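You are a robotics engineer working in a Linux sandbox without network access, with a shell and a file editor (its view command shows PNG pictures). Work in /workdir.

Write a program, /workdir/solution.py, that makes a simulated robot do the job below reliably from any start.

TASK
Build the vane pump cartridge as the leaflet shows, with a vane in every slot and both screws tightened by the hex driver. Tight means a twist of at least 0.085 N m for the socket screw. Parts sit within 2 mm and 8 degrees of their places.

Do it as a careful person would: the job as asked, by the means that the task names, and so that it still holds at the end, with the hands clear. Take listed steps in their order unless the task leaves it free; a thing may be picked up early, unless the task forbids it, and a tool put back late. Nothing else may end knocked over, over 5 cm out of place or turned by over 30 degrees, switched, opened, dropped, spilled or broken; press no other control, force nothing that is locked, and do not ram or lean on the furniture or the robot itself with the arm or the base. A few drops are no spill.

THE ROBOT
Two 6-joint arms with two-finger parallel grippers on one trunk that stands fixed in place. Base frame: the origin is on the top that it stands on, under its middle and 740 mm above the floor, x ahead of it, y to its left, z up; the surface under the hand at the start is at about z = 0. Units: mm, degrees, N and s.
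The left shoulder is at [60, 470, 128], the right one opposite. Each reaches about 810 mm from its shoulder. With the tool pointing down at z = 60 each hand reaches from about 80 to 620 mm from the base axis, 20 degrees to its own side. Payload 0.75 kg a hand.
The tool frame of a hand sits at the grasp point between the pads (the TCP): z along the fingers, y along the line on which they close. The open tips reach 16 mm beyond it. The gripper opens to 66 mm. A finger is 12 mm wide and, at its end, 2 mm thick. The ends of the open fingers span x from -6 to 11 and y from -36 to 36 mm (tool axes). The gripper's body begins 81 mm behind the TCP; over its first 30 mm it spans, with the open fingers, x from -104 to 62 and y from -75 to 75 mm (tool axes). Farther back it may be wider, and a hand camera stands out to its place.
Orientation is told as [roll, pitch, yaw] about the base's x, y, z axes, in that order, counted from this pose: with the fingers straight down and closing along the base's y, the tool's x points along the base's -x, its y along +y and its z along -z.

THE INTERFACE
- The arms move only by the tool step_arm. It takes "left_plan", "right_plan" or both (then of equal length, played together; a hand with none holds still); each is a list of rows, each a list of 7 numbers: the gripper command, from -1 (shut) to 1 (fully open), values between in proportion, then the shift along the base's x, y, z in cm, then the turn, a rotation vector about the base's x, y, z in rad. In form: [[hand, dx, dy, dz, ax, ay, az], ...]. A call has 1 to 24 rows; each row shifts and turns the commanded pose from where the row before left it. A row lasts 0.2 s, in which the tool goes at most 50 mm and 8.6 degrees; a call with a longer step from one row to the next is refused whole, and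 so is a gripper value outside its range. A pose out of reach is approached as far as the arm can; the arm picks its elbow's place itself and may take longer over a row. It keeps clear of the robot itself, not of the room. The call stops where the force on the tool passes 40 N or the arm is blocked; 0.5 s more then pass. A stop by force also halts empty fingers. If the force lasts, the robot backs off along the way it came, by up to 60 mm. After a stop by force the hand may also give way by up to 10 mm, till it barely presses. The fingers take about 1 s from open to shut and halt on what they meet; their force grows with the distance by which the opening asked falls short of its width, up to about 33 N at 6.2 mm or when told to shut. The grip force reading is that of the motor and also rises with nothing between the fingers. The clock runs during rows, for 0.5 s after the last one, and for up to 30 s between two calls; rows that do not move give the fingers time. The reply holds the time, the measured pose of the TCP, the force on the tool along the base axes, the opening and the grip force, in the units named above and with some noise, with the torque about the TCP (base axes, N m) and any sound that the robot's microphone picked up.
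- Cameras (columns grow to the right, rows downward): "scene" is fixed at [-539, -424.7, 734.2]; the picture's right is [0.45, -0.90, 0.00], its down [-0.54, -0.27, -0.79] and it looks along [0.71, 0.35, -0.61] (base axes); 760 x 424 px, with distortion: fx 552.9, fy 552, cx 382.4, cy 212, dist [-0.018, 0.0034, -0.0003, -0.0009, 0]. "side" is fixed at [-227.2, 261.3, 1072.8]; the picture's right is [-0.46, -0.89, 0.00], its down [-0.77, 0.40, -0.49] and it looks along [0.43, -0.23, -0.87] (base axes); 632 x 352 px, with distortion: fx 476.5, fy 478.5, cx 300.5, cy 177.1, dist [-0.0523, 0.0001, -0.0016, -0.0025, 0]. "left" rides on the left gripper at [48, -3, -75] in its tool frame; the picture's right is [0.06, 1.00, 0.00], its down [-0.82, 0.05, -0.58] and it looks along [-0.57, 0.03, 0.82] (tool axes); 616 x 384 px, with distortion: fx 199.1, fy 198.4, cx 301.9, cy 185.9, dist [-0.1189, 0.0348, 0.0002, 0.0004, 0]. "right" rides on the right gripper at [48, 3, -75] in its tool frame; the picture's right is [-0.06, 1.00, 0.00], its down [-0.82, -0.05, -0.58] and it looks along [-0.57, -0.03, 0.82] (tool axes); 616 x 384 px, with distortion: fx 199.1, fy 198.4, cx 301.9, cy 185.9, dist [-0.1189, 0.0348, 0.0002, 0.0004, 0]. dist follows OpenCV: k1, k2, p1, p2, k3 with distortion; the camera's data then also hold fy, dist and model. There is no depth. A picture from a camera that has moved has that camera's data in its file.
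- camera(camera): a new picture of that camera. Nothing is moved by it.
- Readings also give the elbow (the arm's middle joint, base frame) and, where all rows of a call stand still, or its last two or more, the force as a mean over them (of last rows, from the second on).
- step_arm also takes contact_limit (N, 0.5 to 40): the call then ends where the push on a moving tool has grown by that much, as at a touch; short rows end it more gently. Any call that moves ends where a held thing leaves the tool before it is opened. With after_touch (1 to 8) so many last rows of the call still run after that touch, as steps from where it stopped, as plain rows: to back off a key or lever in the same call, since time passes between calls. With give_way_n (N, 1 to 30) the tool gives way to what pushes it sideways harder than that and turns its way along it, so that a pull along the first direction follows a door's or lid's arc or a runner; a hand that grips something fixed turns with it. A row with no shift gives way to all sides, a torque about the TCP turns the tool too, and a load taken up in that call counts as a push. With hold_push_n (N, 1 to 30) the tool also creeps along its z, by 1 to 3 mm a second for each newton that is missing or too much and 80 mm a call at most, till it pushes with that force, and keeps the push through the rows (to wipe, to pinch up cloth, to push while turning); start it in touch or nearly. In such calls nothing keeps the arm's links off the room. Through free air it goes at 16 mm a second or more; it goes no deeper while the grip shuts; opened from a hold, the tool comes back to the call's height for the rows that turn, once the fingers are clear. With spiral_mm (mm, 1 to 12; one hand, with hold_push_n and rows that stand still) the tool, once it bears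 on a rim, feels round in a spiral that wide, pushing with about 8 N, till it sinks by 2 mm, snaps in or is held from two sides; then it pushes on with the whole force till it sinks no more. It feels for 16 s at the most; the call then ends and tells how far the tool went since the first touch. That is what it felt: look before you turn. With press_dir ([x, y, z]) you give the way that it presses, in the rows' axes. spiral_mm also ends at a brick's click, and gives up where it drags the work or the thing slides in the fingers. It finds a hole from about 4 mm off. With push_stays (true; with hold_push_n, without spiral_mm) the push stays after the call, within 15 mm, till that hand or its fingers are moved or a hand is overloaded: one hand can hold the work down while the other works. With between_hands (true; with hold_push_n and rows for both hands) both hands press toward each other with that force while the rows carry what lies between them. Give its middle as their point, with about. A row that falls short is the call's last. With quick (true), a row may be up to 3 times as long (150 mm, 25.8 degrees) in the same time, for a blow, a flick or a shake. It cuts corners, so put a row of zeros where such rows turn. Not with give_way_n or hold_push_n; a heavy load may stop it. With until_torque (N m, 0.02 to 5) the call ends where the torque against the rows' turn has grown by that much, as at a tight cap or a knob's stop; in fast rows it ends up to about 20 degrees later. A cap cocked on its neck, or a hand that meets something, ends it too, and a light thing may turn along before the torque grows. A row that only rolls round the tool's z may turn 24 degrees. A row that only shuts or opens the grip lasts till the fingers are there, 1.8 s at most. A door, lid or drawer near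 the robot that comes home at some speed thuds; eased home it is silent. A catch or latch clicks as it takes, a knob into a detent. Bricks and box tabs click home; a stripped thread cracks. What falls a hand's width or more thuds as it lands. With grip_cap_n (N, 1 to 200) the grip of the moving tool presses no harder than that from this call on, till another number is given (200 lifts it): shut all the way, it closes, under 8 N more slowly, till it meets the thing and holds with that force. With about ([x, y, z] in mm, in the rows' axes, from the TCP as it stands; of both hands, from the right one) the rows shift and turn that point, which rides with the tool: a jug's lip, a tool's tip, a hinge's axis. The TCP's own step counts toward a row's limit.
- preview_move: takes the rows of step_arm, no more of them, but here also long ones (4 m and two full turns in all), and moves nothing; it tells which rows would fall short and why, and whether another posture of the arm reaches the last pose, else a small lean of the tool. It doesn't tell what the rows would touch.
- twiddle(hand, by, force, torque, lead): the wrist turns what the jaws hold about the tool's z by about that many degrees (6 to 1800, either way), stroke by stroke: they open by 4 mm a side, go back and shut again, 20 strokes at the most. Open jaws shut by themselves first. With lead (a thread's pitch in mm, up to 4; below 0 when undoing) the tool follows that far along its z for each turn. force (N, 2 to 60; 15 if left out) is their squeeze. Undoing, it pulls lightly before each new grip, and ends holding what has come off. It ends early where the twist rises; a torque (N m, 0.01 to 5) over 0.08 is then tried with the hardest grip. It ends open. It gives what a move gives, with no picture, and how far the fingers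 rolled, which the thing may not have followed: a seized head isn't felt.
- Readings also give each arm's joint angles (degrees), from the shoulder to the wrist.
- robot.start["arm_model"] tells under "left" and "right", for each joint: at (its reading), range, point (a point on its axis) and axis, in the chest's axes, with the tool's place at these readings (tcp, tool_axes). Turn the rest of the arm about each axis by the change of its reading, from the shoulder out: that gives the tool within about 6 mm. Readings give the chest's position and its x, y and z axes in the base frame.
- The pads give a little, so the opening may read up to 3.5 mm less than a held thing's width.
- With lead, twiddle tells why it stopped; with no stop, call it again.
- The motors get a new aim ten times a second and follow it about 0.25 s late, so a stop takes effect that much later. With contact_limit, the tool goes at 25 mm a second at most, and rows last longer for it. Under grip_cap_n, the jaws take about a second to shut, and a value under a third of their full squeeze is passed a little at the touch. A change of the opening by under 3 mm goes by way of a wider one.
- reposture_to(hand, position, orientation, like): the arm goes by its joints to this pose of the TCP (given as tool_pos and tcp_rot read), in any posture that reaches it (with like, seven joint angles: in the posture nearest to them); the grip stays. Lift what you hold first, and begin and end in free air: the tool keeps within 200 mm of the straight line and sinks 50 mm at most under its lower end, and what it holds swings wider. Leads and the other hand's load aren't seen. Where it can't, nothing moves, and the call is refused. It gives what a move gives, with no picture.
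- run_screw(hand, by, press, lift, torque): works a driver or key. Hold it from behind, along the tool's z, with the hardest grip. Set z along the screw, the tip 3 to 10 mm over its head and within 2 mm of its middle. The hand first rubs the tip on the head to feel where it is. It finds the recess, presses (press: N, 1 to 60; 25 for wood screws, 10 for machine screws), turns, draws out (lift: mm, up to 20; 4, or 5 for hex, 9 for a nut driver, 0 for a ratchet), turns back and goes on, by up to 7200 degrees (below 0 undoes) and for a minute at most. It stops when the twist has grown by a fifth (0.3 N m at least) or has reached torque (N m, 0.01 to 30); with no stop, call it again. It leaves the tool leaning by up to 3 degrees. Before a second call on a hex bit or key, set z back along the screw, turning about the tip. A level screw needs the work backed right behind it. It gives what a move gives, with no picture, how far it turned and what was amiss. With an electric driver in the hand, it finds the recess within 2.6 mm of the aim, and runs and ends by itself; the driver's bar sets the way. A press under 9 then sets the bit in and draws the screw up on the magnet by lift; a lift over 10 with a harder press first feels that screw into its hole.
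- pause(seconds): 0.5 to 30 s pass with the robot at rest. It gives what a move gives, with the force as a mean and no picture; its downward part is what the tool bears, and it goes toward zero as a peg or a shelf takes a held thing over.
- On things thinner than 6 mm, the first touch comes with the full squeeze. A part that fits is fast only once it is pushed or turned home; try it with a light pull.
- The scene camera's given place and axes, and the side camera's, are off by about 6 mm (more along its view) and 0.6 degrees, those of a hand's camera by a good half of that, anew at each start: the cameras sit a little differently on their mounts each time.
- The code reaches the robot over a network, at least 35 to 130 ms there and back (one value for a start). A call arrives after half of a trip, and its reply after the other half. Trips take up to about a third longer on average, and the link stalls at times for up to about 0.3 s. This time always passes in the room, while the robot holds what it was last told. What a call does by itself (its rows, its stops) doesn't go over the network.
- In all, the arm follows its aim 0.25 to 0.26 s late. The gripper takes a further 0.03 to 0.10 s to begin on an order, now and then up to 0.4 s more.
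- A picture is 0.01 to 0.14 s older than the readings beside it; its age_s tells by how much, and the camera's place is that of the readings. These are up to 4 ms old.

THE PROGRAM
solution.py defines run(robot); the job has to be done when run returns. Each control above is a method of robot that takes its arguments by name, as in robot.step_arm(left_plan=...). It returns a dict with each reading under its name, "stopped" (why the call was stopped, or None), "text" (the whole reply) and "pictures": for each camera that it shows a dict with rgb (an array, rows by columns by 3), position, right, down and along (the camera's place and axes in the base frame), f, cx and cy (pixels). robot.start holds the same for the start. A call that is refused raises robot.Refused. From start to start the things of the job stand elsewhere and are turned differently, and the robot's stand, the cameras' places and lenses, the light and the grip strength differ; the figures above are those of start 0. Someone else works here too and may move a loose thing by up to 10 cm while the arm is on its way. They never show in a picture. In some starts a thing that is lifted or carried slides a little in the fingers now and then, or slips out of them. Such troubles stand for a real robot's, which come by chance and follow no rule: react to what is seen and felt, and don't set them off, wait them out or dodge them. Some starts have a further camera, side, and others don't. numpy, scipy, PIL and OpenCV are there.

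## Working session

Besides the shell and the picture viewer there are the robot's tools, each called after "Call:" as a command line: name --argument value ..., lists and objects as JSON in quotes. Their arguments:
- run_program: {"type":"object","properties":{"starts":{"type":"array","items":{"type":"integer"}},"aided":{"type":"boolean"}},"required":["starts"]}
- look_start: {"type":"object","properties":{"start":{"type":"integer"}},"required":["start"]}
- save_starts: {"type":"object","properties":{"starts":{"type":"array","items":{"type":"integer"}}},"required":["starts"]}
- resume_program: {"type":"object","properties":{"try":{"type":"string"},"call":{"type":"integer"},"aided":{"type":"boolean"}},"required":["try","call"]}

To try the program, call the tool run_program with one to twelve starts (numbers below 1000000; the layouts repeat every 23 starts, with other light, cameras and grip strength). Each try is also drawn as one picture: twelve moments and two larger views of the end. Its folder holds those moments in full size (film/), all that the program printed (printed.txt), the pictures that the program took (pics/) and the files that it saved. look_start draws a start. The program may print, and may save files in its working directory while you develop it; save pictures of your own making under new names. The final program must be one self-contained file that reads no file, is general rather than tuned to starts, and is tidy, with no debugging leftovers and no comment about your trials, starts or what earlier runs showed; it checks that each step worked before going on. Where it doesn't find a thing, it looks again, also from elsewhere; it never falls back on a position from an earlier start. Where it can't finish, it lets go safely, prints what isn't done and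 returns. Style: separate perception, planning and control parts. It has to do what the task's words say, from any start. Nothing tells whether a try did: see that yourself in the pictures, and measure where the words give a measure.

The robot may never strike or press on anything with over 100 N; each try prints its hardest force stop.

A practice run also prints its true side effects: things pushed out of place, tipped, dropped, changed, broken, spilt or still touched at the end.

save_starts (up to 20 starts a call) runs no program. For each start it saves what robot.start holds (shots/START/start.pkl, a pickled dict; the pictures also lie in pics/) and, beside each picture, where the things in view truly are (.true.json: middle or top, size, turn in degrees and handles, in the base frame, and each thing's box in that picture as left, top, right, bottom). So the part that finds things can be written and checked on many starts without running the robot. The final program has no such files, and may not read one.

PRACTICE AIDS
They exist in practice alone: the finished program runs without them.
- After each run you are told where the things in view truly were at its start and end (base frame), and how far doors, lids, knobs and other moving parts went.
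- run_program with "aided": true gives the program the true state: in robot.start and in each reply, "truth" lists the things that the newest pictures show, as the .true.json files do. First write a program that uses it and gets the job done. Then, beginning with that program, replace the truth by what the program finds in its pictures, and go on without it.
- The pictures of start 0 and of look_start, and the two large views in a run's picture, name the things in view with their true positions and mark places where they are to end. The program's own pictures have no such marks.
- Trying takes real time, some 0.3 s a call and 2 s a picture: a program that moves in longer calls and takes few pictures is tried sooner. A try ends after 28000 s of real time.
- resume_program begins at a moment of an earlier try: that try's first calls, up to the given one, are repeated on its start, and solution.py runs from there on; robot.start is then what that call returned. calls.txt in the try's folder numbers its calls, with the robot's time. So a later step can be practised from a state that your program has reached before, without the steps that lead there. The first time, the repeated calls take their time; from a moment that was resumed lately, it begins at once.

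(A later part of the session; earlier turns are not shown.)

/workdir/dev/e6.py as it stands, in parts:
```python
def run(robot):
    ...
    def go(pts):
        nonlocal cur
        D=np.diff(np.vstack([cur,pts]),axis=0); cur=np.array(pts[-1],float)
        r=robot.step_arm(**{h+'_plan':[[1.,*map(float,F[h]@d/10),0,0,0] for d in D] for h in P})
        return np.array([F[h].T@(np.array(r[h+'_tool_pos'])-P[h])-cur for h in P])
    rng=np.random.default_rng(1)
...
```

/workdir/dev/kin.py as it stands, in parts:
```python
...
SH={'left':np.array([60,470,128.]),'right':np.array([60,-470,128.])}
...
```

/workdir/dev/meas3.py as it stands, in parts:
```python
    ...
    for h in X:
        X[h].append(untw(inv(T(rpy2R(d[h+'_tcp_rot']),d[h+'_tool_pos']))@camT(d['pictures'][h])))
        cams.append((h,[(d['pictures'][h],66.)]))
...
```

View /workdir/v/a.png

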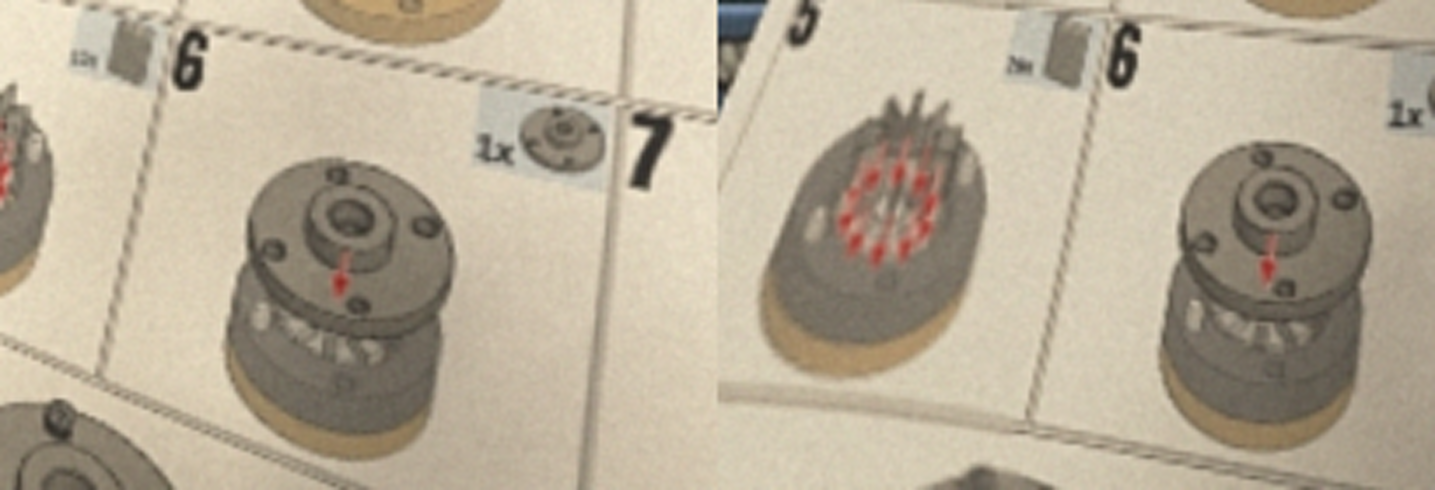

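```bash
mkdir -p /workdir/src && cd /workdir/src && cat > a_head.py <<'E'
"""Builds the vane pump cartridge with two arms.

The leaflet's order is: port plate, two pins, rotor, cam ring, ten vanes, top
plate, two screws. The hex driver then tightens the screws and is put back.

PERCEPTION  fits edge models of the parts to the pictures of the hand cameras
            and learns from each fit how far the arms' readings are off.
PLANNING    picks hands, grips and ways that are in reach and clear.
CONTROL     brings the soft arms to a pose by their readings, grips and presses.
THE JOB     takes the steps in order and checks each one before the next.

Lengths are in mm, angles in degrees; a pose is a 4 x 4 matrix.
"""
import itertools
from dataclasses import dataclass, field
from functools import cached_property

import cv2
import numpy as np
from numpy.linalg import inv, norm
from scipy.linalg import solve_triangular
from scipy.spatial.transform import Rotation


class Trouble(Exception):
    """A step cannot be done."""


# ============================================================================
# GEOMETRY
# ============================================================================

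DOWN = np.diag([-1.0, 1.0, -1.0, 1.0])  # the tool's axes with the fingers straight down


def frame(position=(0, 0, 0), turn=(0, 0, 0)):
    """The pose with this position and rotation vector."""
    pose = np.eye(4)
    pose[:3, :3] = cv2.Rodrigues(np.radians(np.array(turn, float)))[0]
    pose[:3, 3] = position
    return pose


def upright(x=0.0, y=0.0, z=0.0, yaw=0.0):
    return frame((x, y, z), (0, 0, yaw))


def nudged(pose, step):
    """The pose shifted by step[:3] and turned about its own origin by step[3:], in outer axes."""
    result = frame(pose[:3, 3] + step[:3], step[3:])
    result[:3, :3] = result[:3, :3] @ pose[:3, :3]
    return result


def step_between(start, end):
    """The step that nudges one pose into the other."""
    turn = Rotation.from_matrix(end[:3, :3] @ start[:3, :3].T).as_rotvec(degrees=True)
    return np.r_[end[:3, 3] - start[:3, 3], turn]


def raised(pose, height):
    return upright(z=height) @ pose


def carried(pose, points):
    """Points given in the pose's frame, in the outer frame."""
    return np.asarray(points) @ pose[:3, :3].T + pose[:3, 3]


def polar(radius, angle):
    angle = np.radians(angle)
    return np.stack([radius * np.cos(angle), radius * np.sin(angle)], -1)


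def bearing(vector):
    return float(np.degrees(np.arctan2(vector[1], vector[0])))


def yaw_of(pose):
    return bearing(pose[:, 0])


def wrapped(angle, period=360.0):
    return (angle + period / 2) % period - period / 2


# ============================================================================
# THE PARTS (each in its own frame: origin under its middle, z up)
# ============================================================================

DISC_RADIUS = 42.0
PORT_HEIGHT, SHAFT_RADIUS, SHAFT_TOP = 14.0, 8.0, 32.0
ROTOR_RADIUS, RING_HEIGHT = 23.45, 20.0
BORE_RADIUS, BORE_OVAL = 25.5, 1.5
FLANGE_HEIGHT, HUB_RADIUS, HUB_TOP = 10.0, 17.75, 23.0
RING_TOP = PORT_HEIGHT + RING_HEIGHT
STACK_TOP = RING_TOP + FLANGE_HEIGHT
PIN_HOLES = polar(34.3, np.array([45.0, 225.0]))
SCREW_HOLES = polar(34.3, np.array([120.0, 300.0]))
SLOT_ANGLES = 36.0 * np.arange(10)

PIN_RADIUS, PIN_LENGTH = 4.0, 40.0
VANE_WIDTH, VANE_THICKNESS, VANE_HEIGHT = 11.0, 3.0, 20.0
SCREW_LENGTH, SHANK_LENGTH, SHANK_RADIUS, HEAD_RADIUS = 42.0, 36.0, 3.0, 5.0
DRIVER_LENGTH, BIT_LENGTH, BIT_RADIUS, HANDLE_RADIUS = 134.0, 62.0, 2.8, 12.0

SOCKET_FLOOR = 4.0  # pins, vanes, screws and the driver stand this high in their holes
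TRAY_SIZE, BLOCK_SIZE = (170.0, 72.0, 10.0), (210.0, 45.0, 18.0)
VANE_SOCKETS = [upright(34.0 * i, y, SOCKET_FLOOR, 90) for y in (-21, 21) for i in range(-2, 3)]
PIN_SOCKETS = [upright(x, 0, SOCKET_FLOOR) for x in (-85, -47)]
SCREW_SOCKETS = [upright(x, 0, SOCKET_FLOOR) for x in (-9, 29)]
DRIVER_SOCKET = upright(85, 0, SOCKET_FLOOR)
COLLAR_RADIUS, COLLAR_TOP = 8.4, 34.0


# ============================================================================
# THE ARMS' KINEMATICS
# ============================================================================

SHOULDERS = {"left": np.array([60.0, 470.0, 128.0]), "right": np.array([60.0, -470.0, 128.0])}
UPPER_ARM, ELBOW_OFFSET, FOREARM, HAND_LENGTH = 305.94, 11.31, 300.0, 200.0
JOINT_LOW = np.array([-175.0, -104.0, 2.0, -175.0, -105.0, -175.0])
JOINT_HIGH = np.array([175.0, 70.0, 178.0, 175.0, 126.0, 175.0])
TIP_X, TIP_Z = 3.4, 16.0  # the middle of the fingertips in the tool frame


def wrist_of(tool):
    return tool[:3, 3] - HAND_LENGTH * tool[:3, 2]


def joint_angles(side, tool):
    """Waist, shoulder, elbow, forearm roll, wrist pitch and wrist roll for a tool pose."""
    wrist = wrist_of(tool) - SHOULDERS[side]
    span = norm(wrist)
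    at_shoulder, at_elbow = np.degrees(np.arccos(np.clip(
        [(UPPER_ARM ** 2 + span ** 2 - FOREARM ** 2) / (2 * UPPER_ARM * span),
         (UPPER_ARM ** 2 + FOREARM ** 2 - span ** 2) / (2 * UPPER_ARM * FOREARM)], -1, 1)))
    waist = bearing(wrist)
    shoulder = bearing((wrist[2], norm(wrist[:2]))) - at_shoulder - ELBOW_OFFSET
    elbow = 180 - at_elbow + ELBOW_OFFSET
    hand = (upright(yaw=waist) @ frame(turn=(0, shoulder + elbow - 90, 0))).T @ tool
    return np.array([waist, shoulder, elbow, bearing((-hand[2, 2], hand[1, 2])),
                     bearing((hand[0, 2], norm(hand[1:3, 2]))), bearing((-hand[0, 0], hand[0, 1]))])


def joint_lines(side, tool):
    """A point on each joint's axis, and the axes."""
    waist, shoulder = joint_angles(side, tool)[:2]
    upper = upright(*SHOULDERS[side], waist) @ frame(turn=(0, shoulder + ELBOW_OFFSET, 0))
    elbow, wrist = carried(upper, (0, 0, UPPER_ARM)), wrist_of(tool)
    axes = np.array([(0, 0, 1), upper[:3, 1], upper[:3, 1], wrist - elbow,
                     np.cross(wrist - elbow, tool[:3, 2]), tool[:3, 2]])
    points = np.array([SHOULDERS[side], SHOULDERS[side], elbow, wrist, wrist, wrist])
    return points, axes / norm(axes, axis=1, keepdims=True)


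E
cat > b_shapes.py <<'E'
# ============================================================================
# PERCEPTION: EDGE MODELS
# An edge is an array of samples [point, tangent, facing]. A sample shows only
# from the side that it faces; one with no facing shows from everywhere.
# ============================================================================

EDGE_STEP = 2.0


def arc(radius, z, centre=(0, 0), span=(0, 360), oval=0.0, facing=0.0):
    count = max(2, round(np.radians(span[1] - span[0]) * radius / EDGE_STEP))
    angles = span[0] + (span[1] - span[0]) * (np.arange(count) + 0.5) / count
    radii = radius + oval * np.cos(np.radians(2 * angles))
    zero = np.zeros(count)
    return np.c_[polar(radii, angles) + centre, zero + z,
                 polar(1, angles + 90), zero, polar(facing, angles), zero]


def segment(start, end, facing=(0, 0, 0), step=EDGE_STEP):
    start, along = np.array(start, float), np.subtract(end, start)
    count = max(1, round(norm(along) / step))
    shares = (np.arange(count)[:, None] + 0.5) / count
    return np.c_[start + shares * along, np.tile(np.r_[along / norm(along), facing], (count, 1))]


def placed(edges, pose):
    turn = pose[:3, :3].T
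    return np.c_[carried(pose, edges[:, :3]), edges[:, 3:6] @ turn, edges[:, 6:9] @ turn, edges[:, 9:]]


def wall(top_edge, height):
    """An outer wall: its top edge, facing outward, with the wall's height as a last column."""
    return np.c_[top_edge, np.full(len(top_edge), height)]


@dataclass
class Shape:
    """What shows of a thing: plain edges, walls, and posts (x, y, radius, foot, top).

    Posts and drums are upright cylinders that hide what lies behind them; posts also
    show their outline.
    """
    edges: list = field(default_factory=list)
    walls: list = field(default_factory=list)
    posts: list = field(default_factory=list)
    drums: list = field(default_factory=list)

    def __add__(self, other):
        return Shape(self.edges + other.edges, self.walls + other.walls,
                     self.posts + other.posts, self.drums + other.drums)

    def at(self, pose):
        """The same shape, stood at an upright pose."""
        def stood(cylinders):
            return [(*carried(pose, (x, y, 0))[:2], radius, foot + pose[2, 3], top + pose[2, 3])
                    for x, y, radius, foot, top in cylinders]
        return Shape([placed(e, pose) for e in self.edges], [placed(w, pose) for w in self.walls],
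                     stood(self.posts), stood(self.drums))

    def seen_from(self, eye):
        """The samples [point, tangent] that show from a place in the shape's own frame."""
        samples = np.vstack(self.edges + [self._wall_edges(w, eye) for w in self.walls]
                            + [line for post in self.posts for line in self._outline(post, eye)])
        rays = eye - samples[:, :3]
        shows = ~samples[:, 6:].any(1) | ((samples[:, 6:] * rays).sum(1) > 0.08 * norm(rays, axis=1))
        for x, y, radius, _, top in self.posts + self.drums:
            to_axis = (x, y) - samples[:, :2]
            under_top = np.clip((top - samples[:, 2]) / np.maximum(rays[:, 2], 1e-6), 0, 1)
            nearest = (to_axis * rays[:, :2]).sum(1) / ((rays[:, :2] ** 2).sum(1) + 1e-9)
            miss = norm(to_axis - np.clip(nearest, 0, under_top)[:, None] * rays[:, :2], axis=1)
            shows &= (miss > radius - 0.1) | (samples[:, 2] > top - 0.5)
        return samples[shows, :6]

    @staticmethod
    def _wall_edges(samples, eye):
        """A wall seen at a grazing angle shows its foot alone; a hidden one its top alone."""
        rays = eye - samples[:, :3]
        width = (samples[:, 6:9] * rays).sum(1) * samples[:, 9] / (rays ** 2).sum(1)
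        top = np.c_[samples[:, :6], np.zeros((len(samples), 3))]
        foot = top.copy()
        foot[:, 2] -= samples[:, 9]
        return np.vstack([top[(width < 0) | (width > 0.02)], foot[width > 0]])

    @staticmethod
    def _outline(post, eye):
        x, y, radius, foot, top = post
        to_eye = eye[:2] - (x, y)
        seen_length = (top - foot) * norm(to_eye) / norm(eye - (x, y, top))
        if norm(to_eye) < 1.5 * radius or seen_length < EDGE_STEP:
            return []
        spread = np.degrees(np.arccos(radius / norm(to_eye)))
        sides = polar(radius, bearing(to_eye) + np.array([-spread, spread])) + (x, y)
        step = EDGE_STEP * (top - foot) / seen_length
        return [segment((*side, foot), (*side, top), step=step) for side in sides]


def hole_mouths(z, pin_radius, screw_radius):
    return ([arc(pin_radius, z, hole) for hole in PIN_HOLES]
            + [arc(screw_radius, z, hole) for hole in SCREW_HOLES])


def disc_wall(height, radius=DISC_RADIUS):
    return Shape(walls=[wall(arc(radius, height, facing=1), height)])


def slab(length, width, height, corner=4.0):
    """A block with cut corners."""
    x, y = length / 2 - 0.1, width / 2 - 0.1
    half = [(x, corner - y), (x, y - corner), (x - corner, y), (corner - x, y)]
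    corners = np.c_[np.vstack([half, np.negative(half)]), np.full(8, height)]
    return Shape(walls=[wall(segment(a, b, np.cross(b - a, (0, 0, 1)) / norm(b - a), 3.0), height)
                        for a, b in zip(corners, np.roll(corners, -1, 0))])


def around(shape, angles):
    return sum((shape.at(upright(yaw=angle)) for angle in angles), Shape())


PORT_FACE = (Shape(hole_mouths(PORT_HEIGHT, 4.87, 4.04) + [arc(6.7, SHAFT_TOP)],
                   posts=[(0, 0, SHAFT_RADIUS, PORT_HEIGHT, SHAFT_TOP - 1)])
             + around(Shape([arc(r, PORT_HEIGHT, span=(27, 63)) for r in (18.4, 23.3)]
                            + [segment((*polar(19, a), PORT_HEIGHT), (*polar(23, a), PORT_HEIGHT))
                               for a in (25, 65)]), (0, 90, 180, 270)))
RING_FACE = Shape(hole_mouths(RING_HEIGHT, 5.15, 4.27) + [arc(26.6, RING_HEIGHT, oval=BORE_OVAL)])
TOP_FACE = Shape(hole_mouths(FLANGE_HEIGHT, 5.07, 4.11) + [arc(HUB_RADIUS, HUB_TOP), arc(9.16, HUB_TOP)],
                 posts=[(0, 0, HUB_RADIUS, FLANGE_HEIGHT, HUB_TOP)])
ROTOR_BORE = Shape([arc(9.2, RING_HEIGHT)], drums=[(0, 0, ROTOR_RADIUS, 0, RING_HEIGHT)])
ROTOR_SLOTS = around(Shape([arc(ROTOR_RADIUS, RING_HEIGHT, span=(8, 28)),
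                            segment((12.4, -1.5, RING_HEIGHT), (12.4, 1.5, RING_HEIGHT))]
                           + [segment((13, y, RING_HEIGHT), (23, y, RING_HEIGHT)) for y in (-2.42, 2.42)]),
                     SLOT_ANGLES)
SHAPES = {
    "port plate": PORT_FACE + disc_wall(PORT_HEIGHT),
    "cam ring": RING_FACE + disc_wall(RING_HEIGHT, 41.9)
    + Shape([arc(BORE_RADIUS, 1.0, oval=BORE_OVAL, facing=-1)]),
    "top plate": TOP_FACE + disc_wall(FLANGE_HEIGHT),
    "rotor": ROTOR_BORE + ROTOR_SLOTS
    + around(Shape([arc(ROTOR_RADIUS, 0, span=(8, 28), facing=1)]), SLOT_ANGLES),
    "vane block": slab(*TRAY_SIZE),
    "screw block": slab(*BLOCK_SIZE) + Shape(
        [arc(COLLAR_RADIUS, COLLAR_TOP)],
        posts=[(0, 0, COLLAR_RADIUS, BLOCK_SIZE[2], COLLAR_TOP)]).at(raised(DRIVER_SOCKET, -SOCKET_FLOOR)),
    "pin": Shape([arc(3.07, PIN_LENGTH)], posts=[(0, 0, PIN_RADIUS, 14, PIN_LENGTH - 1)]),
    "screw": Shape([arc(4.8, SCREW_LENGTH)], posts=[(0, 0, SHANK_RADIUS, 14, SHANK_LENGTH)],
                   drums=[(0, 0, HEAD_RADIUS, SHANK_LENGTH, SCREW_LENGTH)]),
    "vane": Shape([segment((-4.5, y, VANE_HEIGHT), (4.5, y, VANE_HEIGHT)) for y in (-1.2, 1.2)]
                  + [segment((x, -1, VANE_HEIGHT), (x, 1, VANE_HEIGHT)) for x in (-5.1, 5.1)]),
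    "hex driver": Shape(posts=[(0, 0, BIT_RADIUS, COLLAR_TOP, BIT_LENGTH)]),
}


E
cat > c_vision.py <<'E'
# ============================================================================
# PERCEPTION: PICTURES AND FITS
# ============================================================================

CAMERA_MOUNTS = {
    "left": np.array([[0.0598, -0.8166, -0.5741, 48.40], [0.9982, 0.0488, 0.0346, -2.94],
                      [-0.0003, -0.5751, 0.8181, -75.02], [0, 0, 0, 1]]),
    "right": np.array([[-0.0598, -0.8168, -0.5739, 47.82], [0.9982, -0.0490, -0.0342, 2.82],
                       [-0.0002, -0.5749, 0.8182, -74.29], [0, 0, 0, 1]]),
}
MOUNT_SPREAD = np.array([3.0, 3.0, 4.0, 0.3, 0.3, 0.3])
DIRECTIONS = 8  # edges are sorted into this many directions
EDGE_NOISE = 0.6  # px


def finger_corners(opening, sign):
    """A finger's outline in the tool frame: down its back, across its tip, up its pad."""
    y = opening / 2
    back, rear = np.array([8.19, y + 2.1, TIP_Z]), np.array([-1.45, y - 0.08, TIP_Z])
    corners = [back + 30 * np.array([0.203, 0.418, -1]), back, (8.19, y - 0.02, TIP_Z),
               rear, rear + 30 * np.array([-0.365, 0.10, -1])]
    return np.array(corners) * (1, sign, 1)


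def finger_shape(opening):
    edges = []
    for sign in (-1, 1):
        corners = finger_corners(opening, sign)
        for a, b in (corners[:2], corners[2:4], corners[3:]):
            inset = 2 * (b - a) / norm(b - a)
            edges.append(segment(a + inset, b - inset, step=norm(b - a) / 14))
    return Shape(edges)


class Picture:
    """A picture of a hand's camera, with the camera's pose and the pixels that the hand hides."""

    def __init__(self, data, camera):
        self.data, self.camera = data, camera
        self.rgb = np.asarray(data["rgb"], np.float32)
        self.smooth = cv2.GaussianBlur(self.rgb, (0, 0), 0.6)
        self.free = np.zeros(self.rgb.shape[:2], np.uint8)
        self.free[3:-3, 3:-3] = 1

    def project(self, points):
        local = carried(inv(self.camera), points)
        depth = np.maximum(local[..., 2], 1.0)
        x, y = np.clip(local[..., 0] / depth, -3, 3), np.clip(local[..., 1] / depth, -3, 3)
        k1, k2, p1, p2, k3 = self.data.get("dist", np.zeros(5))
        r2 = x * x + y * y
        gain = 1 + r2 * (k1 + r2 * (k2 + r2 * k3))
        u = x * gain + 2 * p1 * x * y + p2 * (r2 + 2 * x * x)
        v = y * gain + 2 * p2 * x * y + p1 * (r2 + 2 * y * y)
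        return np.stack([self.data["f"] * u + self.data["cx"],
                         self.data.get("fy", self.data["f"]) * v + self.data["cy"]], -1)

    def index(self, pixels):
        rows, columns = self.free.shape
        return (np.clip(pixels[..., 1] + 0.5, 0, rows - 1).astype(int),
                np.clip(pixels[..., 0] + 0.5, 0, columns - 1).astype(int))

    def shows(self, points):
        return self.free[self.index(self.project(points))] > 0

    def colours(self, points):
        return self.smooth[self.index(self.project(points))]

    def hide(self, outline):
        outline = np.round(outline).astype(np.int32)
        cv2.fillPoly(self.free, [outline], 0)
        cv2.polylines(self.free, [outline], True, 0, 5)

    def hide_fingers(self, tool, opening):
        rows, columns = self.free.shape
        for sign, border in ((-1, 0), (1, columns)):
            pixels = self.project(carried(tool, finger_corners(opening, sign)))
            pad = pixels[4] + 8 * (pixels[4] - pixels[3])
            self.hide(np.vstack([(border, pixels[0, 1] - 8), pixels, pad, (border, 2 * rows)]))
        self.free[int(0.86 * rows):] = 0

    def hide_solid(self, points):
        self.hide(cv2.convexHull(self.project(points).astype(np.float32))[:, 0])

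    @cached_property
    def edge_distance(self):
        """For each direction, how far each pixel lies from an edge that runs that way."""
        tone = cv2.GaussianBlur(16 * np.sqrt(self.rgb + 8), (0, 0), 0.9)
        dx, dy = cv2.Sobel(tone, -1, 1, 0), cv2.Sobel(tone, -1, 0, 1)
        channel = np.hypot(dx, dy).argmax(2)[..., None]
        dx, dy = (np.take_along_axis(d, channel, 2)[..., 0] for d in (dx, dy))
        floor = max(10.0, 2.0 * float(np.median(np.hypot(dx, dy))))
        on_edge = cv2.Canny(np.int16(dx), np.int16(dy), floor, 2 * floor, L2gradient=True) > 0
        running = np.arctan2(dx, -dy) * DIRECTIONS / np.pi
        return np.array([cv2.distanceTransform(
            np.uint8(~(on_edge & (abs(wrapped(running - k, DIRECTIONS)) < 1))), cv2.DIST_L2, 3)
            for k in range(DIRECTIONS)])

    def samples(self, shape, pose):
        """The shape's visible samples, as points and tangents in the outer frame."""
        samples = shape.seen_from((inv(pose) @ self.camera)[:3, 3])
        return carried(pose, samples[:, :3]), samples[:, 3:] @ pose[:3, :3].T

    def trace(self, points, tangents):
        pixels = self.project(points)
        along = self.project(points + 0.1 * tangents) - pixels
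        return pixels, along / (norm(along, axis=-1, keepdims=True) + 1e-9)

    def match(self, shape, pose, shifts, slack, most=160):
        """How well the shape's edges lie on the picture's (0 to 1), for each shift of the pose."""
        points, tangents = self.samples(shape, pose)
        chosen = np.linspace(0, len(points) - 1, min(most, len(points))).astype(int)
        points, (_, along) = points[chosen], self.trace(points[chosen], tangents[chosen])
        running = np.round(np.arctan2(along[:, 1], along[:, 0]) * DIRECTIONS / np.pi).astype(int)
        where = self.index(self.project(np.float32(points + np.reshape(shifts, (-1, 1, 3)))))
        near = np.maximum(0, 1 - self.edge_distance[(running % DIRECTIONS, *where)] / slack)
        free = self.free[where]
        return (near * free).sum(1) / (free.sum(1) + 0.15 * len(points) + 1e-9)

    def nearest_edges(self, pixels, along, reach):
        """For each sample, the way across it to the best edge within reach, and if there is one."""
        across = np.c_[-along[:, 1], along[:, 0]]
        ways = np.arange(-reach - 1, reach + 1.01, 0.25)
        profile = 0
        for aside in (-1, 0, 1):
            line = np.float32((pixels + aside * along)[:, None] + ways[:, None] * across[:, None])
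            profile = profile + cv2.remap(self.smooth, line, None, cv2.INTER_CUBIC) / 3
        slope, ways = norm(profile[:, 4:] - profile[:, :-4], axis=2), ways[3:-3]
        before, middle, after = slope[:, :-2], slope[:, 1:-1], slope[:, 2:]
        peak = (middle > before) & (middle >= after) & (middle > 2.5 + 0.025 * profile[:, 3:-3].mean(2))
        merit = peak * np.sqrt(middle) * np.exp(-(ways / reach) ** 2)
        best = np.arange(len(pixels)), merit.argmax(1)
        bend = np.minimum((before - 2 * middle + after)[best], -1e-6)
        return ways[best[1]] + 0.125 * np.clip((before - after)[best] / bend, -1, 1), peak.any(1)


@dataclass
class Fit:
    """A fitted pose. step and weight are the picture's own estimate and its information."""
    pose: np.ndarray
    step: np.ndarray
    weight: np.ndarray
    hits: int = 0
    shown: int = 0

    @property
    def share(self):
        return self.hits / (self.shown + 5)


def refine(picture, shape, prior, covariance, start, reaches=(6, 4, 3, 2, 1.5, 1.5)):
    """Draws the shape's edges onto the picture's, within what the prior allows."""
    fit = Fit(start, np.zeros(6), np.zeros((6, 6)))
    firmness = inv(covariance)
    for reach in reaches:
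        points, tangents = picture.samples(shape, fit.pose)
        shown = picture.shows(points)
        if shown.sum() < 6:
            return Fit(start, np.zeros(6), np.zeros((6, 6)))
        points = points[shown]
        pixels, along = picture.trace(points, tangents[shown])
        way, found = picture.nearest_edges(pixels, along, reach)
        by_shift = ((picture.project(points + 0.1 * np.eye(3)[:, None]) - pixels)
                    * np.c_[-along[:, 1], along[:, 0]]).sum(2).T / 0.1
        slopes = np.c_[by_shift, np.radians(np.cross(points - fit.pose[:3, 3], by_shift))]
        to_prior, step = step_between(fit.pose, prior), np.zeros(6)
        for _ in range(4):
            trust = found / (1 + ((way - slopes @ step) / (0.4 * reach)) ** 2) ** 2
            weighted = slopes.T * trust / (EDGE_NOISE * reach / 1.5) ** 2
            weight = weighted @ slopes
            step = np.linalg.solve(weight + firmness, weighted @ way + firmness @ to_prior)
        hits = found & (abs(way - slopes @ step) < 0.7)
        weight += 1e-4 * np.eye(6)
        own_step = np.linalg.solve(weight, weighted @ (way - slopes @ step))
        fit = Fit(nudged(fit.pose, step), own_step, weight, int(hits.sum()), len(points))
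    return fit


def symmetric_range(half, step):
    count = int(half / step)
    return step * np.arange(-count, count + 1)


def locate(picture, shape, prior, covariance, size):
    """The best fit of a standing shape within about three deviations of the prior."""
    spread = 3 * np.sqrt(np.diag(covariance))
    pitch = 3 * norm(prior[:3, 3] - picture.camera[:3, 3]) / picture.data["f"]
    shifts = np.array(list(itertools.product(
        symmetric_range(min(spread[0], 36), pitch), symmetric_range(min(spread[1], 36), pitch), [0])))
    guesses = []
    for turn in symmetric_range(min(spread[5], 90), np.degrees(1.5 * pitch / size)):
        scores = picture.match(shape, prior @ upright(yaw=turn), shifts, slack=5)
        guesses += [(scores[i], *shifts[i, :2], turn) for i in np.argsort(-scores)[:4]]
    starts = []
    for _, *guess in sorted(guesses, reverse=True):
        apart = (norm(np.subtract(guess, other) * (1, 1, np.radians(size))) for other in starts)
        if len(starts) < 5 and all(distance > 2.5 * pitch for distance in apart):
            starts.append(guess)
    fits = [refine(picture, shape, prior, covariance, upright(x, y) @ prior @ upright(yaw=turn))
            for x, y, turn in starts]
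    fits.append(refine(picture, shape, prior, covariance, prior, (3, 2, 1.5, 1.5)))
    return max(fits, key=lambda fit: fit.hits / (fit.shown + 40))


def best_turn(picture, shape, pose, half_range):
    """The turn about its own axis at which a shape fits best, and that fit."""
    turns = symmetric_range(half_range, 1.5)
    scores = [picture.match(shape, pose @ upright(yaw=turn), (0, 0, 0), slack=2.5)[0] for turn in turns]
    start = pose @ upright(yaw=turns[np.argmax(scores)])
    fit = refine(picture, shape, start, np.diag([0.2, 0.2, 0.2, 0.1, 0.1, 3]) ** 2, start, (2, 1.5, 1.5))
    return yaw_of(inv(pose) @ fit.pose), fit


def fit_mount(side, shots):
    """Where the camera truly sits on the hand, from pictures of the fingers at known openings."""
    nominal = CAMERA_MOUNTS[side]
    lens = frame(nominal[:3, 3])
    prior, covariance = lens, np.diag(MOUNT_SPREAD ** 2)
    for data, opening in shots:
        picture, shape = Picture(data, nominal), finger_shape(opening).at(inv(lens))
        spread = 3.2 * np.sqrt(np.diag(covariance))
        shifts = np.array(list(itertools.product(*(symmetric_range(s, 0.8) for s in spread[:3]))))
        best = shifts[np.argsort(-picture.match(shape, prior, shifts, slack=3))[:40:8]]
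        fit = max((refine(picture, shape, prior, covariance, frame(shift) @ prior, (3, 2, 1.5, 1, 1))
                   for shift in best), key=lambda fit: fit.hits)
        if fit.share < 0.6:
            return None
        prior, covariance = fit.pose, inv(inv(covariance) + fit.weight)
    return lens @ inv(prior) @ nominal


E
cat > d_belief.py <<'E'
# ============================================================================
# PERCEPTION: WHERE THINGS LIE BY AN ARM'S READINGS
# ============================================================================

JOINT_ERROR = np.array([0.6, 0.7, 0.9, 1.5, 2.0, 2.5])  # lasting offsets of the joints' readings
JOINT_WANDER = np.array([0.08, 0.2, 0.25, 0.25, 0.3, 0.3])  # offsets that change with the posture
POSTURE_SCALE = np.array([40.0, 20.0, 30.0, 25.0, 30.0, 120.0])
TOOL_ERROR = np.array([1.0, 1.0, 1.0, 0.6, 0.6, 0.6])
LOAD_ERROR = np.array([0.02, 0.3, 0.4, 0.3, 0.4, 0.05])  # further offsets under a heavy part
SIGHTING_NOISE = np.array([0.12, 0.12, 0.25, 0.2, 0.2, 0.12])


@dataclass(eq=False)
class Place:
    """A thing's rough pose on the bench; doubt is the variance of its x, y and yaw so far."""
    pose: np.ndarray
    doubt: np.ndarray

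    def loosen(self, shift, turn):
        self.doubt = self.doubt + np.square([shift, shift, turn])


class Sighting:
    """An arm in some posture, with some load, and the place that it looks at."""

    def __init__(self, side, tool, load, place):
        self.side, self.load, self.place, self.doubt = side, load, place, place.doubt
        self.angles = joint_angles(side, tool)
        points, axes = joint_lines(side, tool)
        points, axes = np.vstack([points, np.tile(tool[:3, 3], (3, 1))]), np.vstack([axes, tool[:3, :3].T])
        by_turn = np.c_[np.radians(np.cross(axes, place.pose[:3, 3] - points)), axes].T
        self.by_joint = by_turn[:, :6]
        self.by_tool = np.c_[np.vstack([tool[:3, :3], np.zeros((3, 3))]), by_turn[:, 6:]] * TOOL_ERROR

    def covariance(self, other):
        result = np.zeros((6, 6))
        if self.side == other.side:
            alike = np.exp(-0.5 * np.sum(((self.angles - other.angles) / POSTURE_SCALE) ** 2))
            same_load = self.load is not None and self.load == other.load
            variance = JOINT_ERROR ** 2 + alike * JOINT_WANDER ** 2 + same_load * LOAD_ERROR ** 2
            result += (self.by_joint * variance) @ other.by_joint.T + self.by_tool @ other.by_tool.T
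        if self.place is other.place:
            x, y, yaw = np.minimum(self.doubt, other.doubt)
            result += np.diag([x, y, 0.1, 0.02, 0.02, yaw])
        return result


class Belief:
    """A Gaussian process over all sightings: the arms' errors and the things' places together."""

    def __init__(self):
        self.sightings = []
        self.factor = np.zeros((0, 0))  # Cholesky factor of the sightings' covariance
        self.whitened = np.zeros(0)

    def _condition(self, sighting):
        links = np.zeros((0, 6))
        if self.sightings:
            cross = np.vstack([old.covariance(sighting) for old in self.sightings])
            links = solve_triangular(self.factor, cross, lower=True, check_finite=False)
        return links, links.T @ self.whitened, sighting.covariance(sighting) - links.T @ links

    def expect(self, sighting):
        """The thing's pose as that arm reads it in that posture, and the covariance of it."""
        _, mean, covariance = self._condition(sighting)
        return nudged(sighting.place.pose, mean), covariance + np.diag(SIGHTING_NOISE ** 2)

    def learn(self, sighting, fit):
        links, mean, covariance = self._condition(sighting)
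        surprise = step_between(sighting.place.pose, fit.pose) + fit.step - mean
        corner = np.linalg.cholesky(covariance + np.diag(SIGHTING_NOISE ** 2) + inv(fit.weight))
        self.factor = np.block([[self.factor, np.zeros_like(links)], [links.T, corner]])
        self.whitened = np.r_[self.whitened, solve_triangular(corner, surprise, lower=True)]
        self.sightings.append(sighting)


E
cat > ../dev/off.py <<'E'
import glob,pickle,time,sys
for f in sorted(glob.glob('/workdir/src/[a-y]_*.py')): exec(compile(open(f).read(),f,'exec'))
np.set_printoptions(suppress=True,precision=2,linewidth=200)
def toolof(rd,h):
    M=np.eye(4);M[:3,:3]=Rotation.from_euler('xyz',rd[h+'_tcp_rot'],degrees=True).as_matrix();M[:3,3]=rd[h+'_tool_pos'];return M@DOWN
def draw(pic,items,box=None,sc=2,size=(240,170),label=''):
    if box is None:
        c=pic.project(carried(items[0][1],(0,0,15))) ;x=int(np.clip(c[0]-size[0]/2,0,616-size[0]));y=int(np.clip(c[1]-size[1]/2,0,384-size[1]));box=(x,y,x+size[0],y+size[1])
    im=np.uint8(255*(pic.rgb/255)**.75)[box[1]:box[3],box[0]:box[2],::-1];im=cv2.resize(np.ascontiguousarray(im),None,fx=sc,fy=sc,interpolation=cv2.INTER_CUBIC)
    for (shape,pose),col in zip(items,((0,0,255),(0,255,0),(255,0,255))*9):
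        P,_=pic.samples(shape,pose)
        for (u,v),s in zip(pic.project(P),pic.shows(P)): cv2.circle(im,(int((u-box[0]+.5)*sc),int((v-box[1]+.5)*sc)),0 if sc<3 else 1,col if s else (255,255,0),-1)
    cv2.putText(im,label,(3,14),0,.45,(0,255,255),1)
    return im
def grid(ims,cols,out='/workdir/v/a.png'):
    ims=list(ims);H=max(i.shape[0] for i in ims);W=max(i.shape[1] for i in ims)
    ims=[np.pad(i,((0,H-i.shape[0]),(0,W-i.shape[1]),(0,0))) for i in ims]
    while len(ims)%cols: ims.append(ims[0]*0)
    cv2.imwrite(out,np.vstack([np.hstack(ims[i:i+cols]) for i in range(0,len(ims),cols)]))
E
cat > ../dev/t1.py <<'E'
exec(open('/workdir/dev/off.py').read())
L=pickle.load(open('/workdir/runs/006_start0/log.pkl','rb'))
S=[dict(h=e[1],pic=e[2]['pictures'][e[1]],rd=e[3],tag=e[4]) for e in L if e[0]=='cam']
X={}
for h in SHOULDERS:
    t=time.time();F=[(s['pic'],s['rd'][h+'_grip_width']) for s in S if s['h']==h and s['tag']=='fing']
    for sel in((0,),(1,),(2,),(3,),(0,3)):
        X[h]=fit_mount(h,[F[i] for i in sel]);print(h,sel,step_between(CAMERA_MOUNTS[h],X[h]),round(time.time()-t,2))
D=lambda:np.array([5.,5,5])**2
P={'ring':('cam ring',Place(upright(246,-66,0,-98),D())),'port':('port plate',Place(upright(130,37,0,-100),D())),'top':('top plate',Place(upright(181,172,0,-164),D())),'rotor':('rotor',Place(upright(79,187,0,-2),D())),'tray':('vane block',Place(upright(64,-163.5,0,-125),D())),'block':('screw block',Place(upright(213,-179,0,-87)@upright(85),D()))}
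P['back']=P['port'];SH=dict(SHAPES)
SH['vane block']=sum((SHAPES['vane'].at(p) for p in VANE_SOCKETS),SHAPES['vane block'])
SH['screw block']=sum([SHAPES['pin'].at(p) for p in PIN_SOCKETS]+[SHAPES['screw'].at(p) for p in SCREW_SOCKETS],SHAPES['screw block'])
B=Belief();ims=[]
for i,s in enumerate(S):
    tag=s['tag'].rstrip('012345')
    if tag=='fing' or (tag=='back' and i%6): continue
    h=s['h'];tool=toolof(s['rd'],h);pic=Picture(s['pic'],tool@X[h]);pic.hide_fingers(tool,66);n,pl=P[tag]
    sg=Sighting(h,tool,None,pl);pr,cov=B.expect(sg);t=time.time()
    f=locate(pic,SH[n],pr,cov*2,{'rotor':24,'tray':90,'block':100}.get(tag,42));B.learn(sg,f)
    print(i,tag,f.hits,f.shown,'inn',step_between(pr,f.pose)+f.step,'sd',np.sqrt(np.diag(cov)),'chi %.1f'%(B.whitened[-6:]**2).sum(),'%.2f'%(time.time()-t))
    ims.append(draw(pic,[(SH[n],f.pose)],label=str(i),sc=1.5))
grid(ims[::3],4)
E
cd .. && python3 dev/t1.py
```

```text
left (0,) [-1.08 -2.61 -6.24 -0.06  0.17 -0.15] 0.34
left (1,) [-1.15 -2.51 -6.22 -0.03  0.19 -0.11] 0.54
left (2,) [-1.4  -2.43 -5.51 -0.04  0.19 -0.07] 0.77
left (3,) [-0.91 -2.4  -7.02  0.04  0.24 -0.05] 0.98
left (0, 3) [-1.23 -2.63 -6.34 -0.06  0.28 -0.16] 1.25
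right (0,) [ 3.16  0.28 -0.65  0.11  0.02 -0.2 ] 0.2
right (1,) [ 3.14  0.33 -0.53  0.12  0.04 -0.17] 0.41
right (2,) [ 2.84  0.39 -0.45  0.07  0.15 -0.04] 0.63
right (3,) [ 3.    0.4  -0.59  0.17  0.14 -0.11] 0.86
right (0, 3) [ 3.07  0.1  -0.69  0.04  0.1  -0.26] 1.14
0 ring 289 319 inn [-2.86 -1.09  0.81 -0.26  1.36 -2.8 ] sd [ 9.87 11.46  7.13  2.3   1.73  5.7 ] chi 1.0 0.36
1 ring 310 332 inn [ 1.1   0.57 -0.51 -0.1  -0.36  0.31] sd [2.11 2.37 2.38 0.76 0.97 0.55] chi 0.7 0.08
2 ring 300 320 inn [ 0.31  1.58  0.19  0.16  0.24 -0.08] sd [0.89 0.99 0.72 0.45 0.43 0.22] chi 2.9 0.08
3 ring 279 315 inn [ 0.33  2.34  0.25  0.18 -0.42 -0.03] sd [0.44 0.48 0.61 0.4  0.42 0.21] chi 23.8 0.07
4 ring 249 267 inn [-0.7  -0.84 -1.11 -0.58  0.29 -0.53] sd [1.46 2.18 2.2  0.55 0.56 0.42] chi 3.5 0.08
5 ring 295 335 inn [-0.2   0.18 -0.42 -0.13  0.08 -0.26] sd [0.95 1.57 1.68 0.42 0.38 0.33] chi 1.1 0.08
6 port 250 279 inn [ 1.49 -2.3   0.53  0.45 -0.04 -0.5 ] sd [6.41 5.51 1.55 0.44 0.36 5.04] chi 1.4 0.26
7 port 251 269 inn [ 0.7  -1.11 -0.   -0.4  -0.1  -0.04] sd [0.56 0.73 0.84 0.36 0.35 0.24] chi 5.3 0.09
8 port 230 258 inn [-0.52 -1.29 -0.69 -0.33 -0.11 -0.  ] sd [0.46 0.6  0.72 0.34 0.32 0.23] chi 6.2 0.09
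9 port 246 256 inn [ 1.44  1.36 -0.13 -0.03 -0.17 -0.14] sd [1.58 2.19 2.35 0.56 0.43 0.43] chi 1.7 0.08
10 port 213 231 inn [-0.29  1.86  1.33  0.07  0.13 -0.15] sd [1.   1.62 1.76 0.42 0.32 0.32] chi 2.7 0.07
11 port 247 278 inn [ 0.23  0.17  0.34 -0.01  0.1   0.16] sd [0.87 1.53 1.75 0.4  0.33 0.31] chi 0.7 0.08
12 back 240 279 inn [0.96 2.3  1.09 0.85 0.05 0.05] sd [0.48 0.67 0.73 0.26 0.24 0.19] chi 17.5 0.07
18 back 243 273 inn [ 0.09  0.27 -0.06  0.29 -0.01  0.04] sd [0.18 0.19 0.36 0.23 0.23 0.17] chi 2.4 0.08
24 back 261 285 inn [-0.09  0.22 -0.06  0.27  0.02  0.09] sd [0.18 0.22 0.35 0.23 0.23 0.16] chi 1.8 0.08
30 back 266 285 inn [-0.1   0.11 -0.22  0.15  0.02  0.06] sd [0.15 0.16 0.3  0.22 0.22 0.15] chi 1.5 0.08
36 tray 186 191 inn [ 1.84 -0.68  0.78  0.37  0.08 -0.26] sd [5.45 5.72 1.55 0.5  0.35 5.03] chi 0.9 0.27
37 tray 255 258 inn [ 0.4   0.2  -0.7   0.46 -0.38 -0.17] sd [1.14 1.93 1.19 0.43 0.34 0.35] chi 3.6 0.08
38 tray 252 255 inn [-0.18 -1.83 -0.88 -0.62 -0.17  0.14] sd [0.94 1.77 1.18 0.43 0.34 0.31] chi 2.4 0.08
39 tray 243 247 inn [ 0.24  0.    0.67 -0.12 -0.17  0.03] sd [0.19 0.23 0.36 0.26 0.26 0.17] chi 5.4 0.08
40 tray 116 132 inn [-0.42  0.16  0.76  0.18 -0.08  0.2 ] sd [1.   1.86 1.21 0.44 0.32 0.33] chi 1.5 0.07
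41 tray 104 128 inn [ 0.24  0.12  0.17  0.   -0.25 -0.05] sd [0.65 1.16 0.82 0.35 0.3  0.26] chi 0.7 0.07
42 tray 68 71 inn [ 0.57 -0.24 -0.65  0.14 -0.47  0.16] sd [1.07 1.9  1.25 0.42 0.32 0.37] chi 2.3 0.08
43 block 214 262 inn [ 0.11 -2.61 -0.52 -0.38 -0.36 -0.35] sd [5.32 5.38 0.98 0.37 0.34 5.02] chi 2.9 0.24
44 block 120 132 inn [-1.29  0.8  -0.69  0.42  0.44 -0.07] sd [1.21 1.77 1.03 0.4  0.31 0.37] chi 3.7 0.10
45 block 119 135 inn [ 0.58  0.02 -0.18  0.2  -0.03  0.01] sd [0.73 1.34 0.85 0.36 0.28 0.27] chi 1.8 0.08
46 block 228 264 inn [ 0.62 -0.78 -0.54  0.12 -0.31  0.1 ] sd [2.07 2.13 1.45 0.4  0.39 0.33] chi 1.7 0.08
47 block 207 227 inn [-0.05 -1.42 -0.31 -0.03  0.08  0.17] sd [1.99 1.88 1.19 0.38 0.38 0.3 ] chi 1.2 0.08
48 block 232 262 inn [-0.18  0.89  0.    0.24  0.04 -0.06] sd [1.89 2.17 1.2  0.41 0.38 0.29] chi 0.4 0.08
56 top 207 274 inn [-3.65 -4.49  2.13 -1.05  1.28  0.71] sd [ 9.4  12.07  5.7   2.31  1.63  5.72] chi 1.4 0.29
57 top 215 259 inn [ 0.82  0.5  -1.8  -0.33 -0.56  0.02] sd [2.13 2.31 1.75 0.71 0.95 0.5 ] chi 2.9 0.07
58 top 220 260 inn [-0.15  0.16 -1.08  0.1   0.27  0.03] sd [1.12 1.26 0.72 0.5  0.48 0.25] chi 2.9 0.10
59 top 226 277 inn [ 0.33 -0.42 -0.84  0.48 -0.25  0.12] sd [0.37 0.42 0.49 0.36 0.36 0.21] chi 8.5 0.08
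60 top 173 216 inn [-1.05 -0.63 -0.21  0.05 -0.24  0.  ] sd [1.31 2.19 1.71 0.52 0.49 0.4 ] chi 3.2 0.08
61 top 158 211 inn [ 0.26 -0.55  0.27 -0.04  0.21  0.81] sd [1.11 1.9  1.54 0.46 0.39 0.38] chi 4.2 0.07
62 rotor 164 189 inn [-0.7   0.77 -2.15 -0.72 -0.62  0.15] sd [5.65 5.63 0.89 0.38 0.33 5.05] chi 6.1 0.12
63 rotor 186 189 inn [-1.53  1.21 -2.57 -0.49  2.99 -0.25] sd [0.74 1.31 0.79 0.39 0.35 0.33] chi 10.2 0.07
64 rotor 170 189 inn [ 0.3   0.72 -0.12  0.17 -1.59  0.27] sd [0.41 0.65 0.57 0.38 0.36 0.23] chi 3.8 0.07
65 rotor 161 189 inn [-0.75 -0.13 -0.48 -0.28  0.27 -0.02] sd [0.26 0.33 0.43 0.34 0.31 0.2 ] chi 7.6 0.07
66 rotor 141 176 inn [ 0.35 -0.4   0.07 -0.11 -0.05  0.06] sd [0.75 1.53 1.06 0.4  0.35 0.31] chi 0.4 0.07
67 rotor 144 173 inn [ 0.04 -0.03  0.12 -0.13  0.04  0.19] sd [1.13 1.96 1.46 0.45 0.42 0.39] chi 0.3 0.07
```

View /workdir/v/a.png

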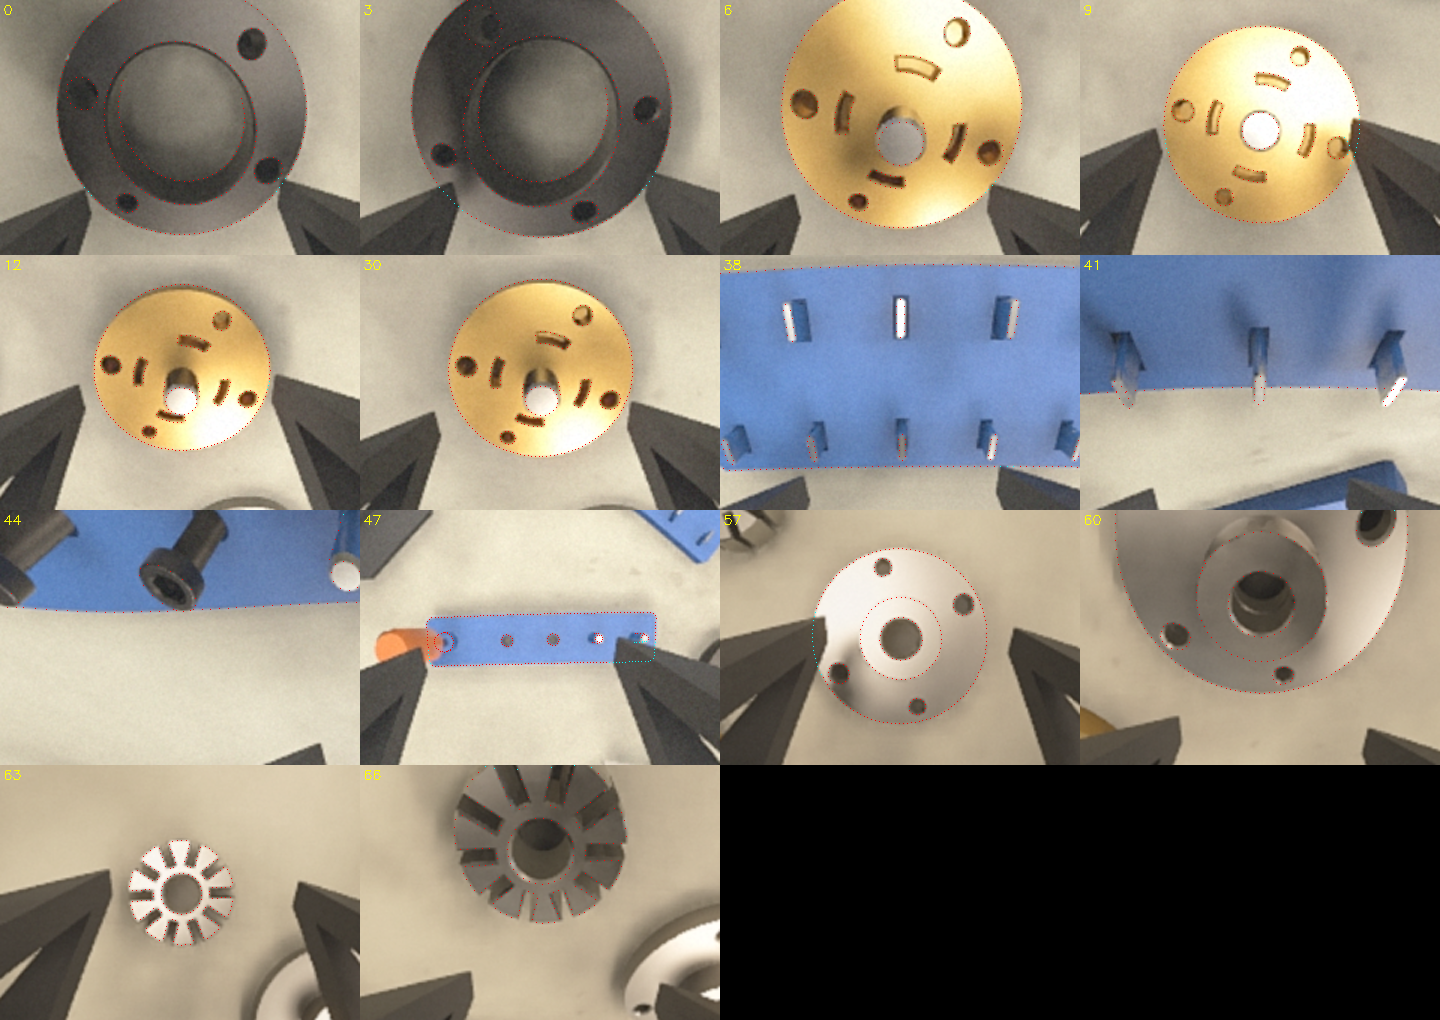

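```bash
cd /workdir && cat > dev/t2.py <<'E'
exec(open('/workdir/dev/off.py').read())
for run in('005_start0','005_start7','006_start0'):
    L=pickle.load(open(f'/workdir/runs/{run}/log.pkl','rb'));D=[];last={}
    for e in L:
        if e[0]!='step' or e[4]['stopped'] or any('out of reach' in k for k in e[4]): 
            if e[0]=='step': break
            continue
        h=e[1];C=np.eye(4);C[:3,:3]=e[5][1];C[:3,3]=e[5][0];R=toolof(e[4],h);qc=joint_angles(h,C);qr=joint_angles(h,R)
        P,_=joint_lines(h,C)
        if h in last: D.append(np.r_[norm((P[2]-P[0])[:2])*np.sign(qc[1]+11.3),norm((P[3]-P[0])[:2]),qr-qc,np.tanh((qc-last[h])/2),step_between(C,R)[:3],norm(qc-last[h])])
        last[h]=qc
    D=np.array(D);D=D[D[:,-1]>3];print(run,len(D))
    for j in range(6):
        A=np.c_[np.ones(len(D)),D[:,1]/500,D[:,8+j]];c=np.linalg.lstsq(A,D[:,2+j],rcond=None)[0];print('  j',j,c,(D[:,2+j]-A@c).std().round(2))
    if run[2]=='6': print(D[:,[1,3,4,6,9,10,12,16]][::2])
E
python3 dev/t2.py
```

```text
005_start0 2
  j 0 [ 0.47  0.47 -0.97] 0.0
  j 1 [-0.15 -0.16 -0.87] 0.0
  j 2 [ 0.84  0.86 -1.25] 0.0
  j 3 [ 0.    0.02 -1.25] 0.0
  j 4 [-0.58 -0.59  0.25] 0.0
  j 5 [ 0.26  0.27 -0.75] 0.0
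005_start7 2
  j 0 [ 0.44  0.44 -0.71] 0.0
  j 1 [-0.13 -0.13 -0.24] 0.0
  j 2 [ 0.62  0.63 -0.57] 0.0
  j 3 [-0.21 -0.22 -0.07] 0.0
  j 4 [-0.39 -0.4  -0.06] 0.0
  j 5 [ 0.17  0.17 -0.12] 0.0
006_start0 49
  j 0 [ 0.1  -0.08 -0.04] 0.24
  j 1 [-0.63  0.34 -0.73] 0.94
  j 2 [-2.5   4.79 -0.54] 1.5
  j 3 [-0.53  0.56 -0.26] 0.52
  j 4 [ 2.76 -4.1  -0.3 ] 0.77
  j 5 [ 0.69 -1.01 -0.06] 0.48
[[444.76  -0.99   2.03  -0.55   1.    -0.47  -1.    -2.6 ]
 [472.65  -0.9    2.17  -0.99   1.    -1.     0.04  -3.1 ]
 [464.89   0.98   0.71  -0.41  -1.     1.    -1.   -11.3 ]
 [400.64   0.96   0.71  -0.55  -1.     1.    -1.   -11.51]
 [482.7   -0.85   2.28  -1.61   1.    -1.     1.    -4.6 ]
 [516.38   1.27   0.76  -0.52  -0.97   1.    -0.94 -15.2 ]
 [595.59  -6.15  13.05  -6.67   1.    -1.     1.    -3.94]
 [423.21   1.09   0.7   -0.59  -1.     1.    -1.   -13.3 ]
 [504.88  -0.52   1.81  -1.29   0.     0.     0.    -4.6 ]
 [330.55   0.05   0.58  -0.05  -0.88   1.    -1.    -2.8 ]
 [292.18   0.77  -0.51   1.27  -1.     1.    -1.    -1.7 ]
 [360.74  -0.61   1.18   0.31   1.    -0.99   1.     1.  ]
 [351.71  -0.26   1.37  -0.55  -0.78  -1.     1.    -5.1 ]
 [286.18   0.24   0.46   0.07  -0.95   1.    -1.    -3.25]
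 [304.14  -0.63   0.99  -0.15  -1.    -1.     1.    -1.8 ]
 [322.69  -0.88   0.77  -0.28   1.    -1.     1.    -0.04]
 [295.47   0.18   0.26  -0.14  -1.     0.88  -1.    -2.3 ]
 [440.45  -0.5   -0.09  -0.02   1.     1.    -1.     3.2 ]
 [417.25  -0.97   1.15  -0.74   1.    -1.     1.     0.96]
 [347.73  -1.03   1.06  -0.07   0.69  -0.82   0.3    1.6 ]
 [245.22  -0.19   0.23   0.44  -0.86   1.    -1.    -1.  ]
 [372.53  -1.37   1.19  -0.43   1.    -1.     1.     2.66]
 [311.58  -1.29   1.07   0.11   0.93  -0.97   0.39   2.4 ]
 [216.88  -0.59   0.09   1.14  -0.69   1.    -0.99   1.1 ]
 [376.56  -1.43   1.09  -0.32   1.    -1.     1.     3.4 ]]
```

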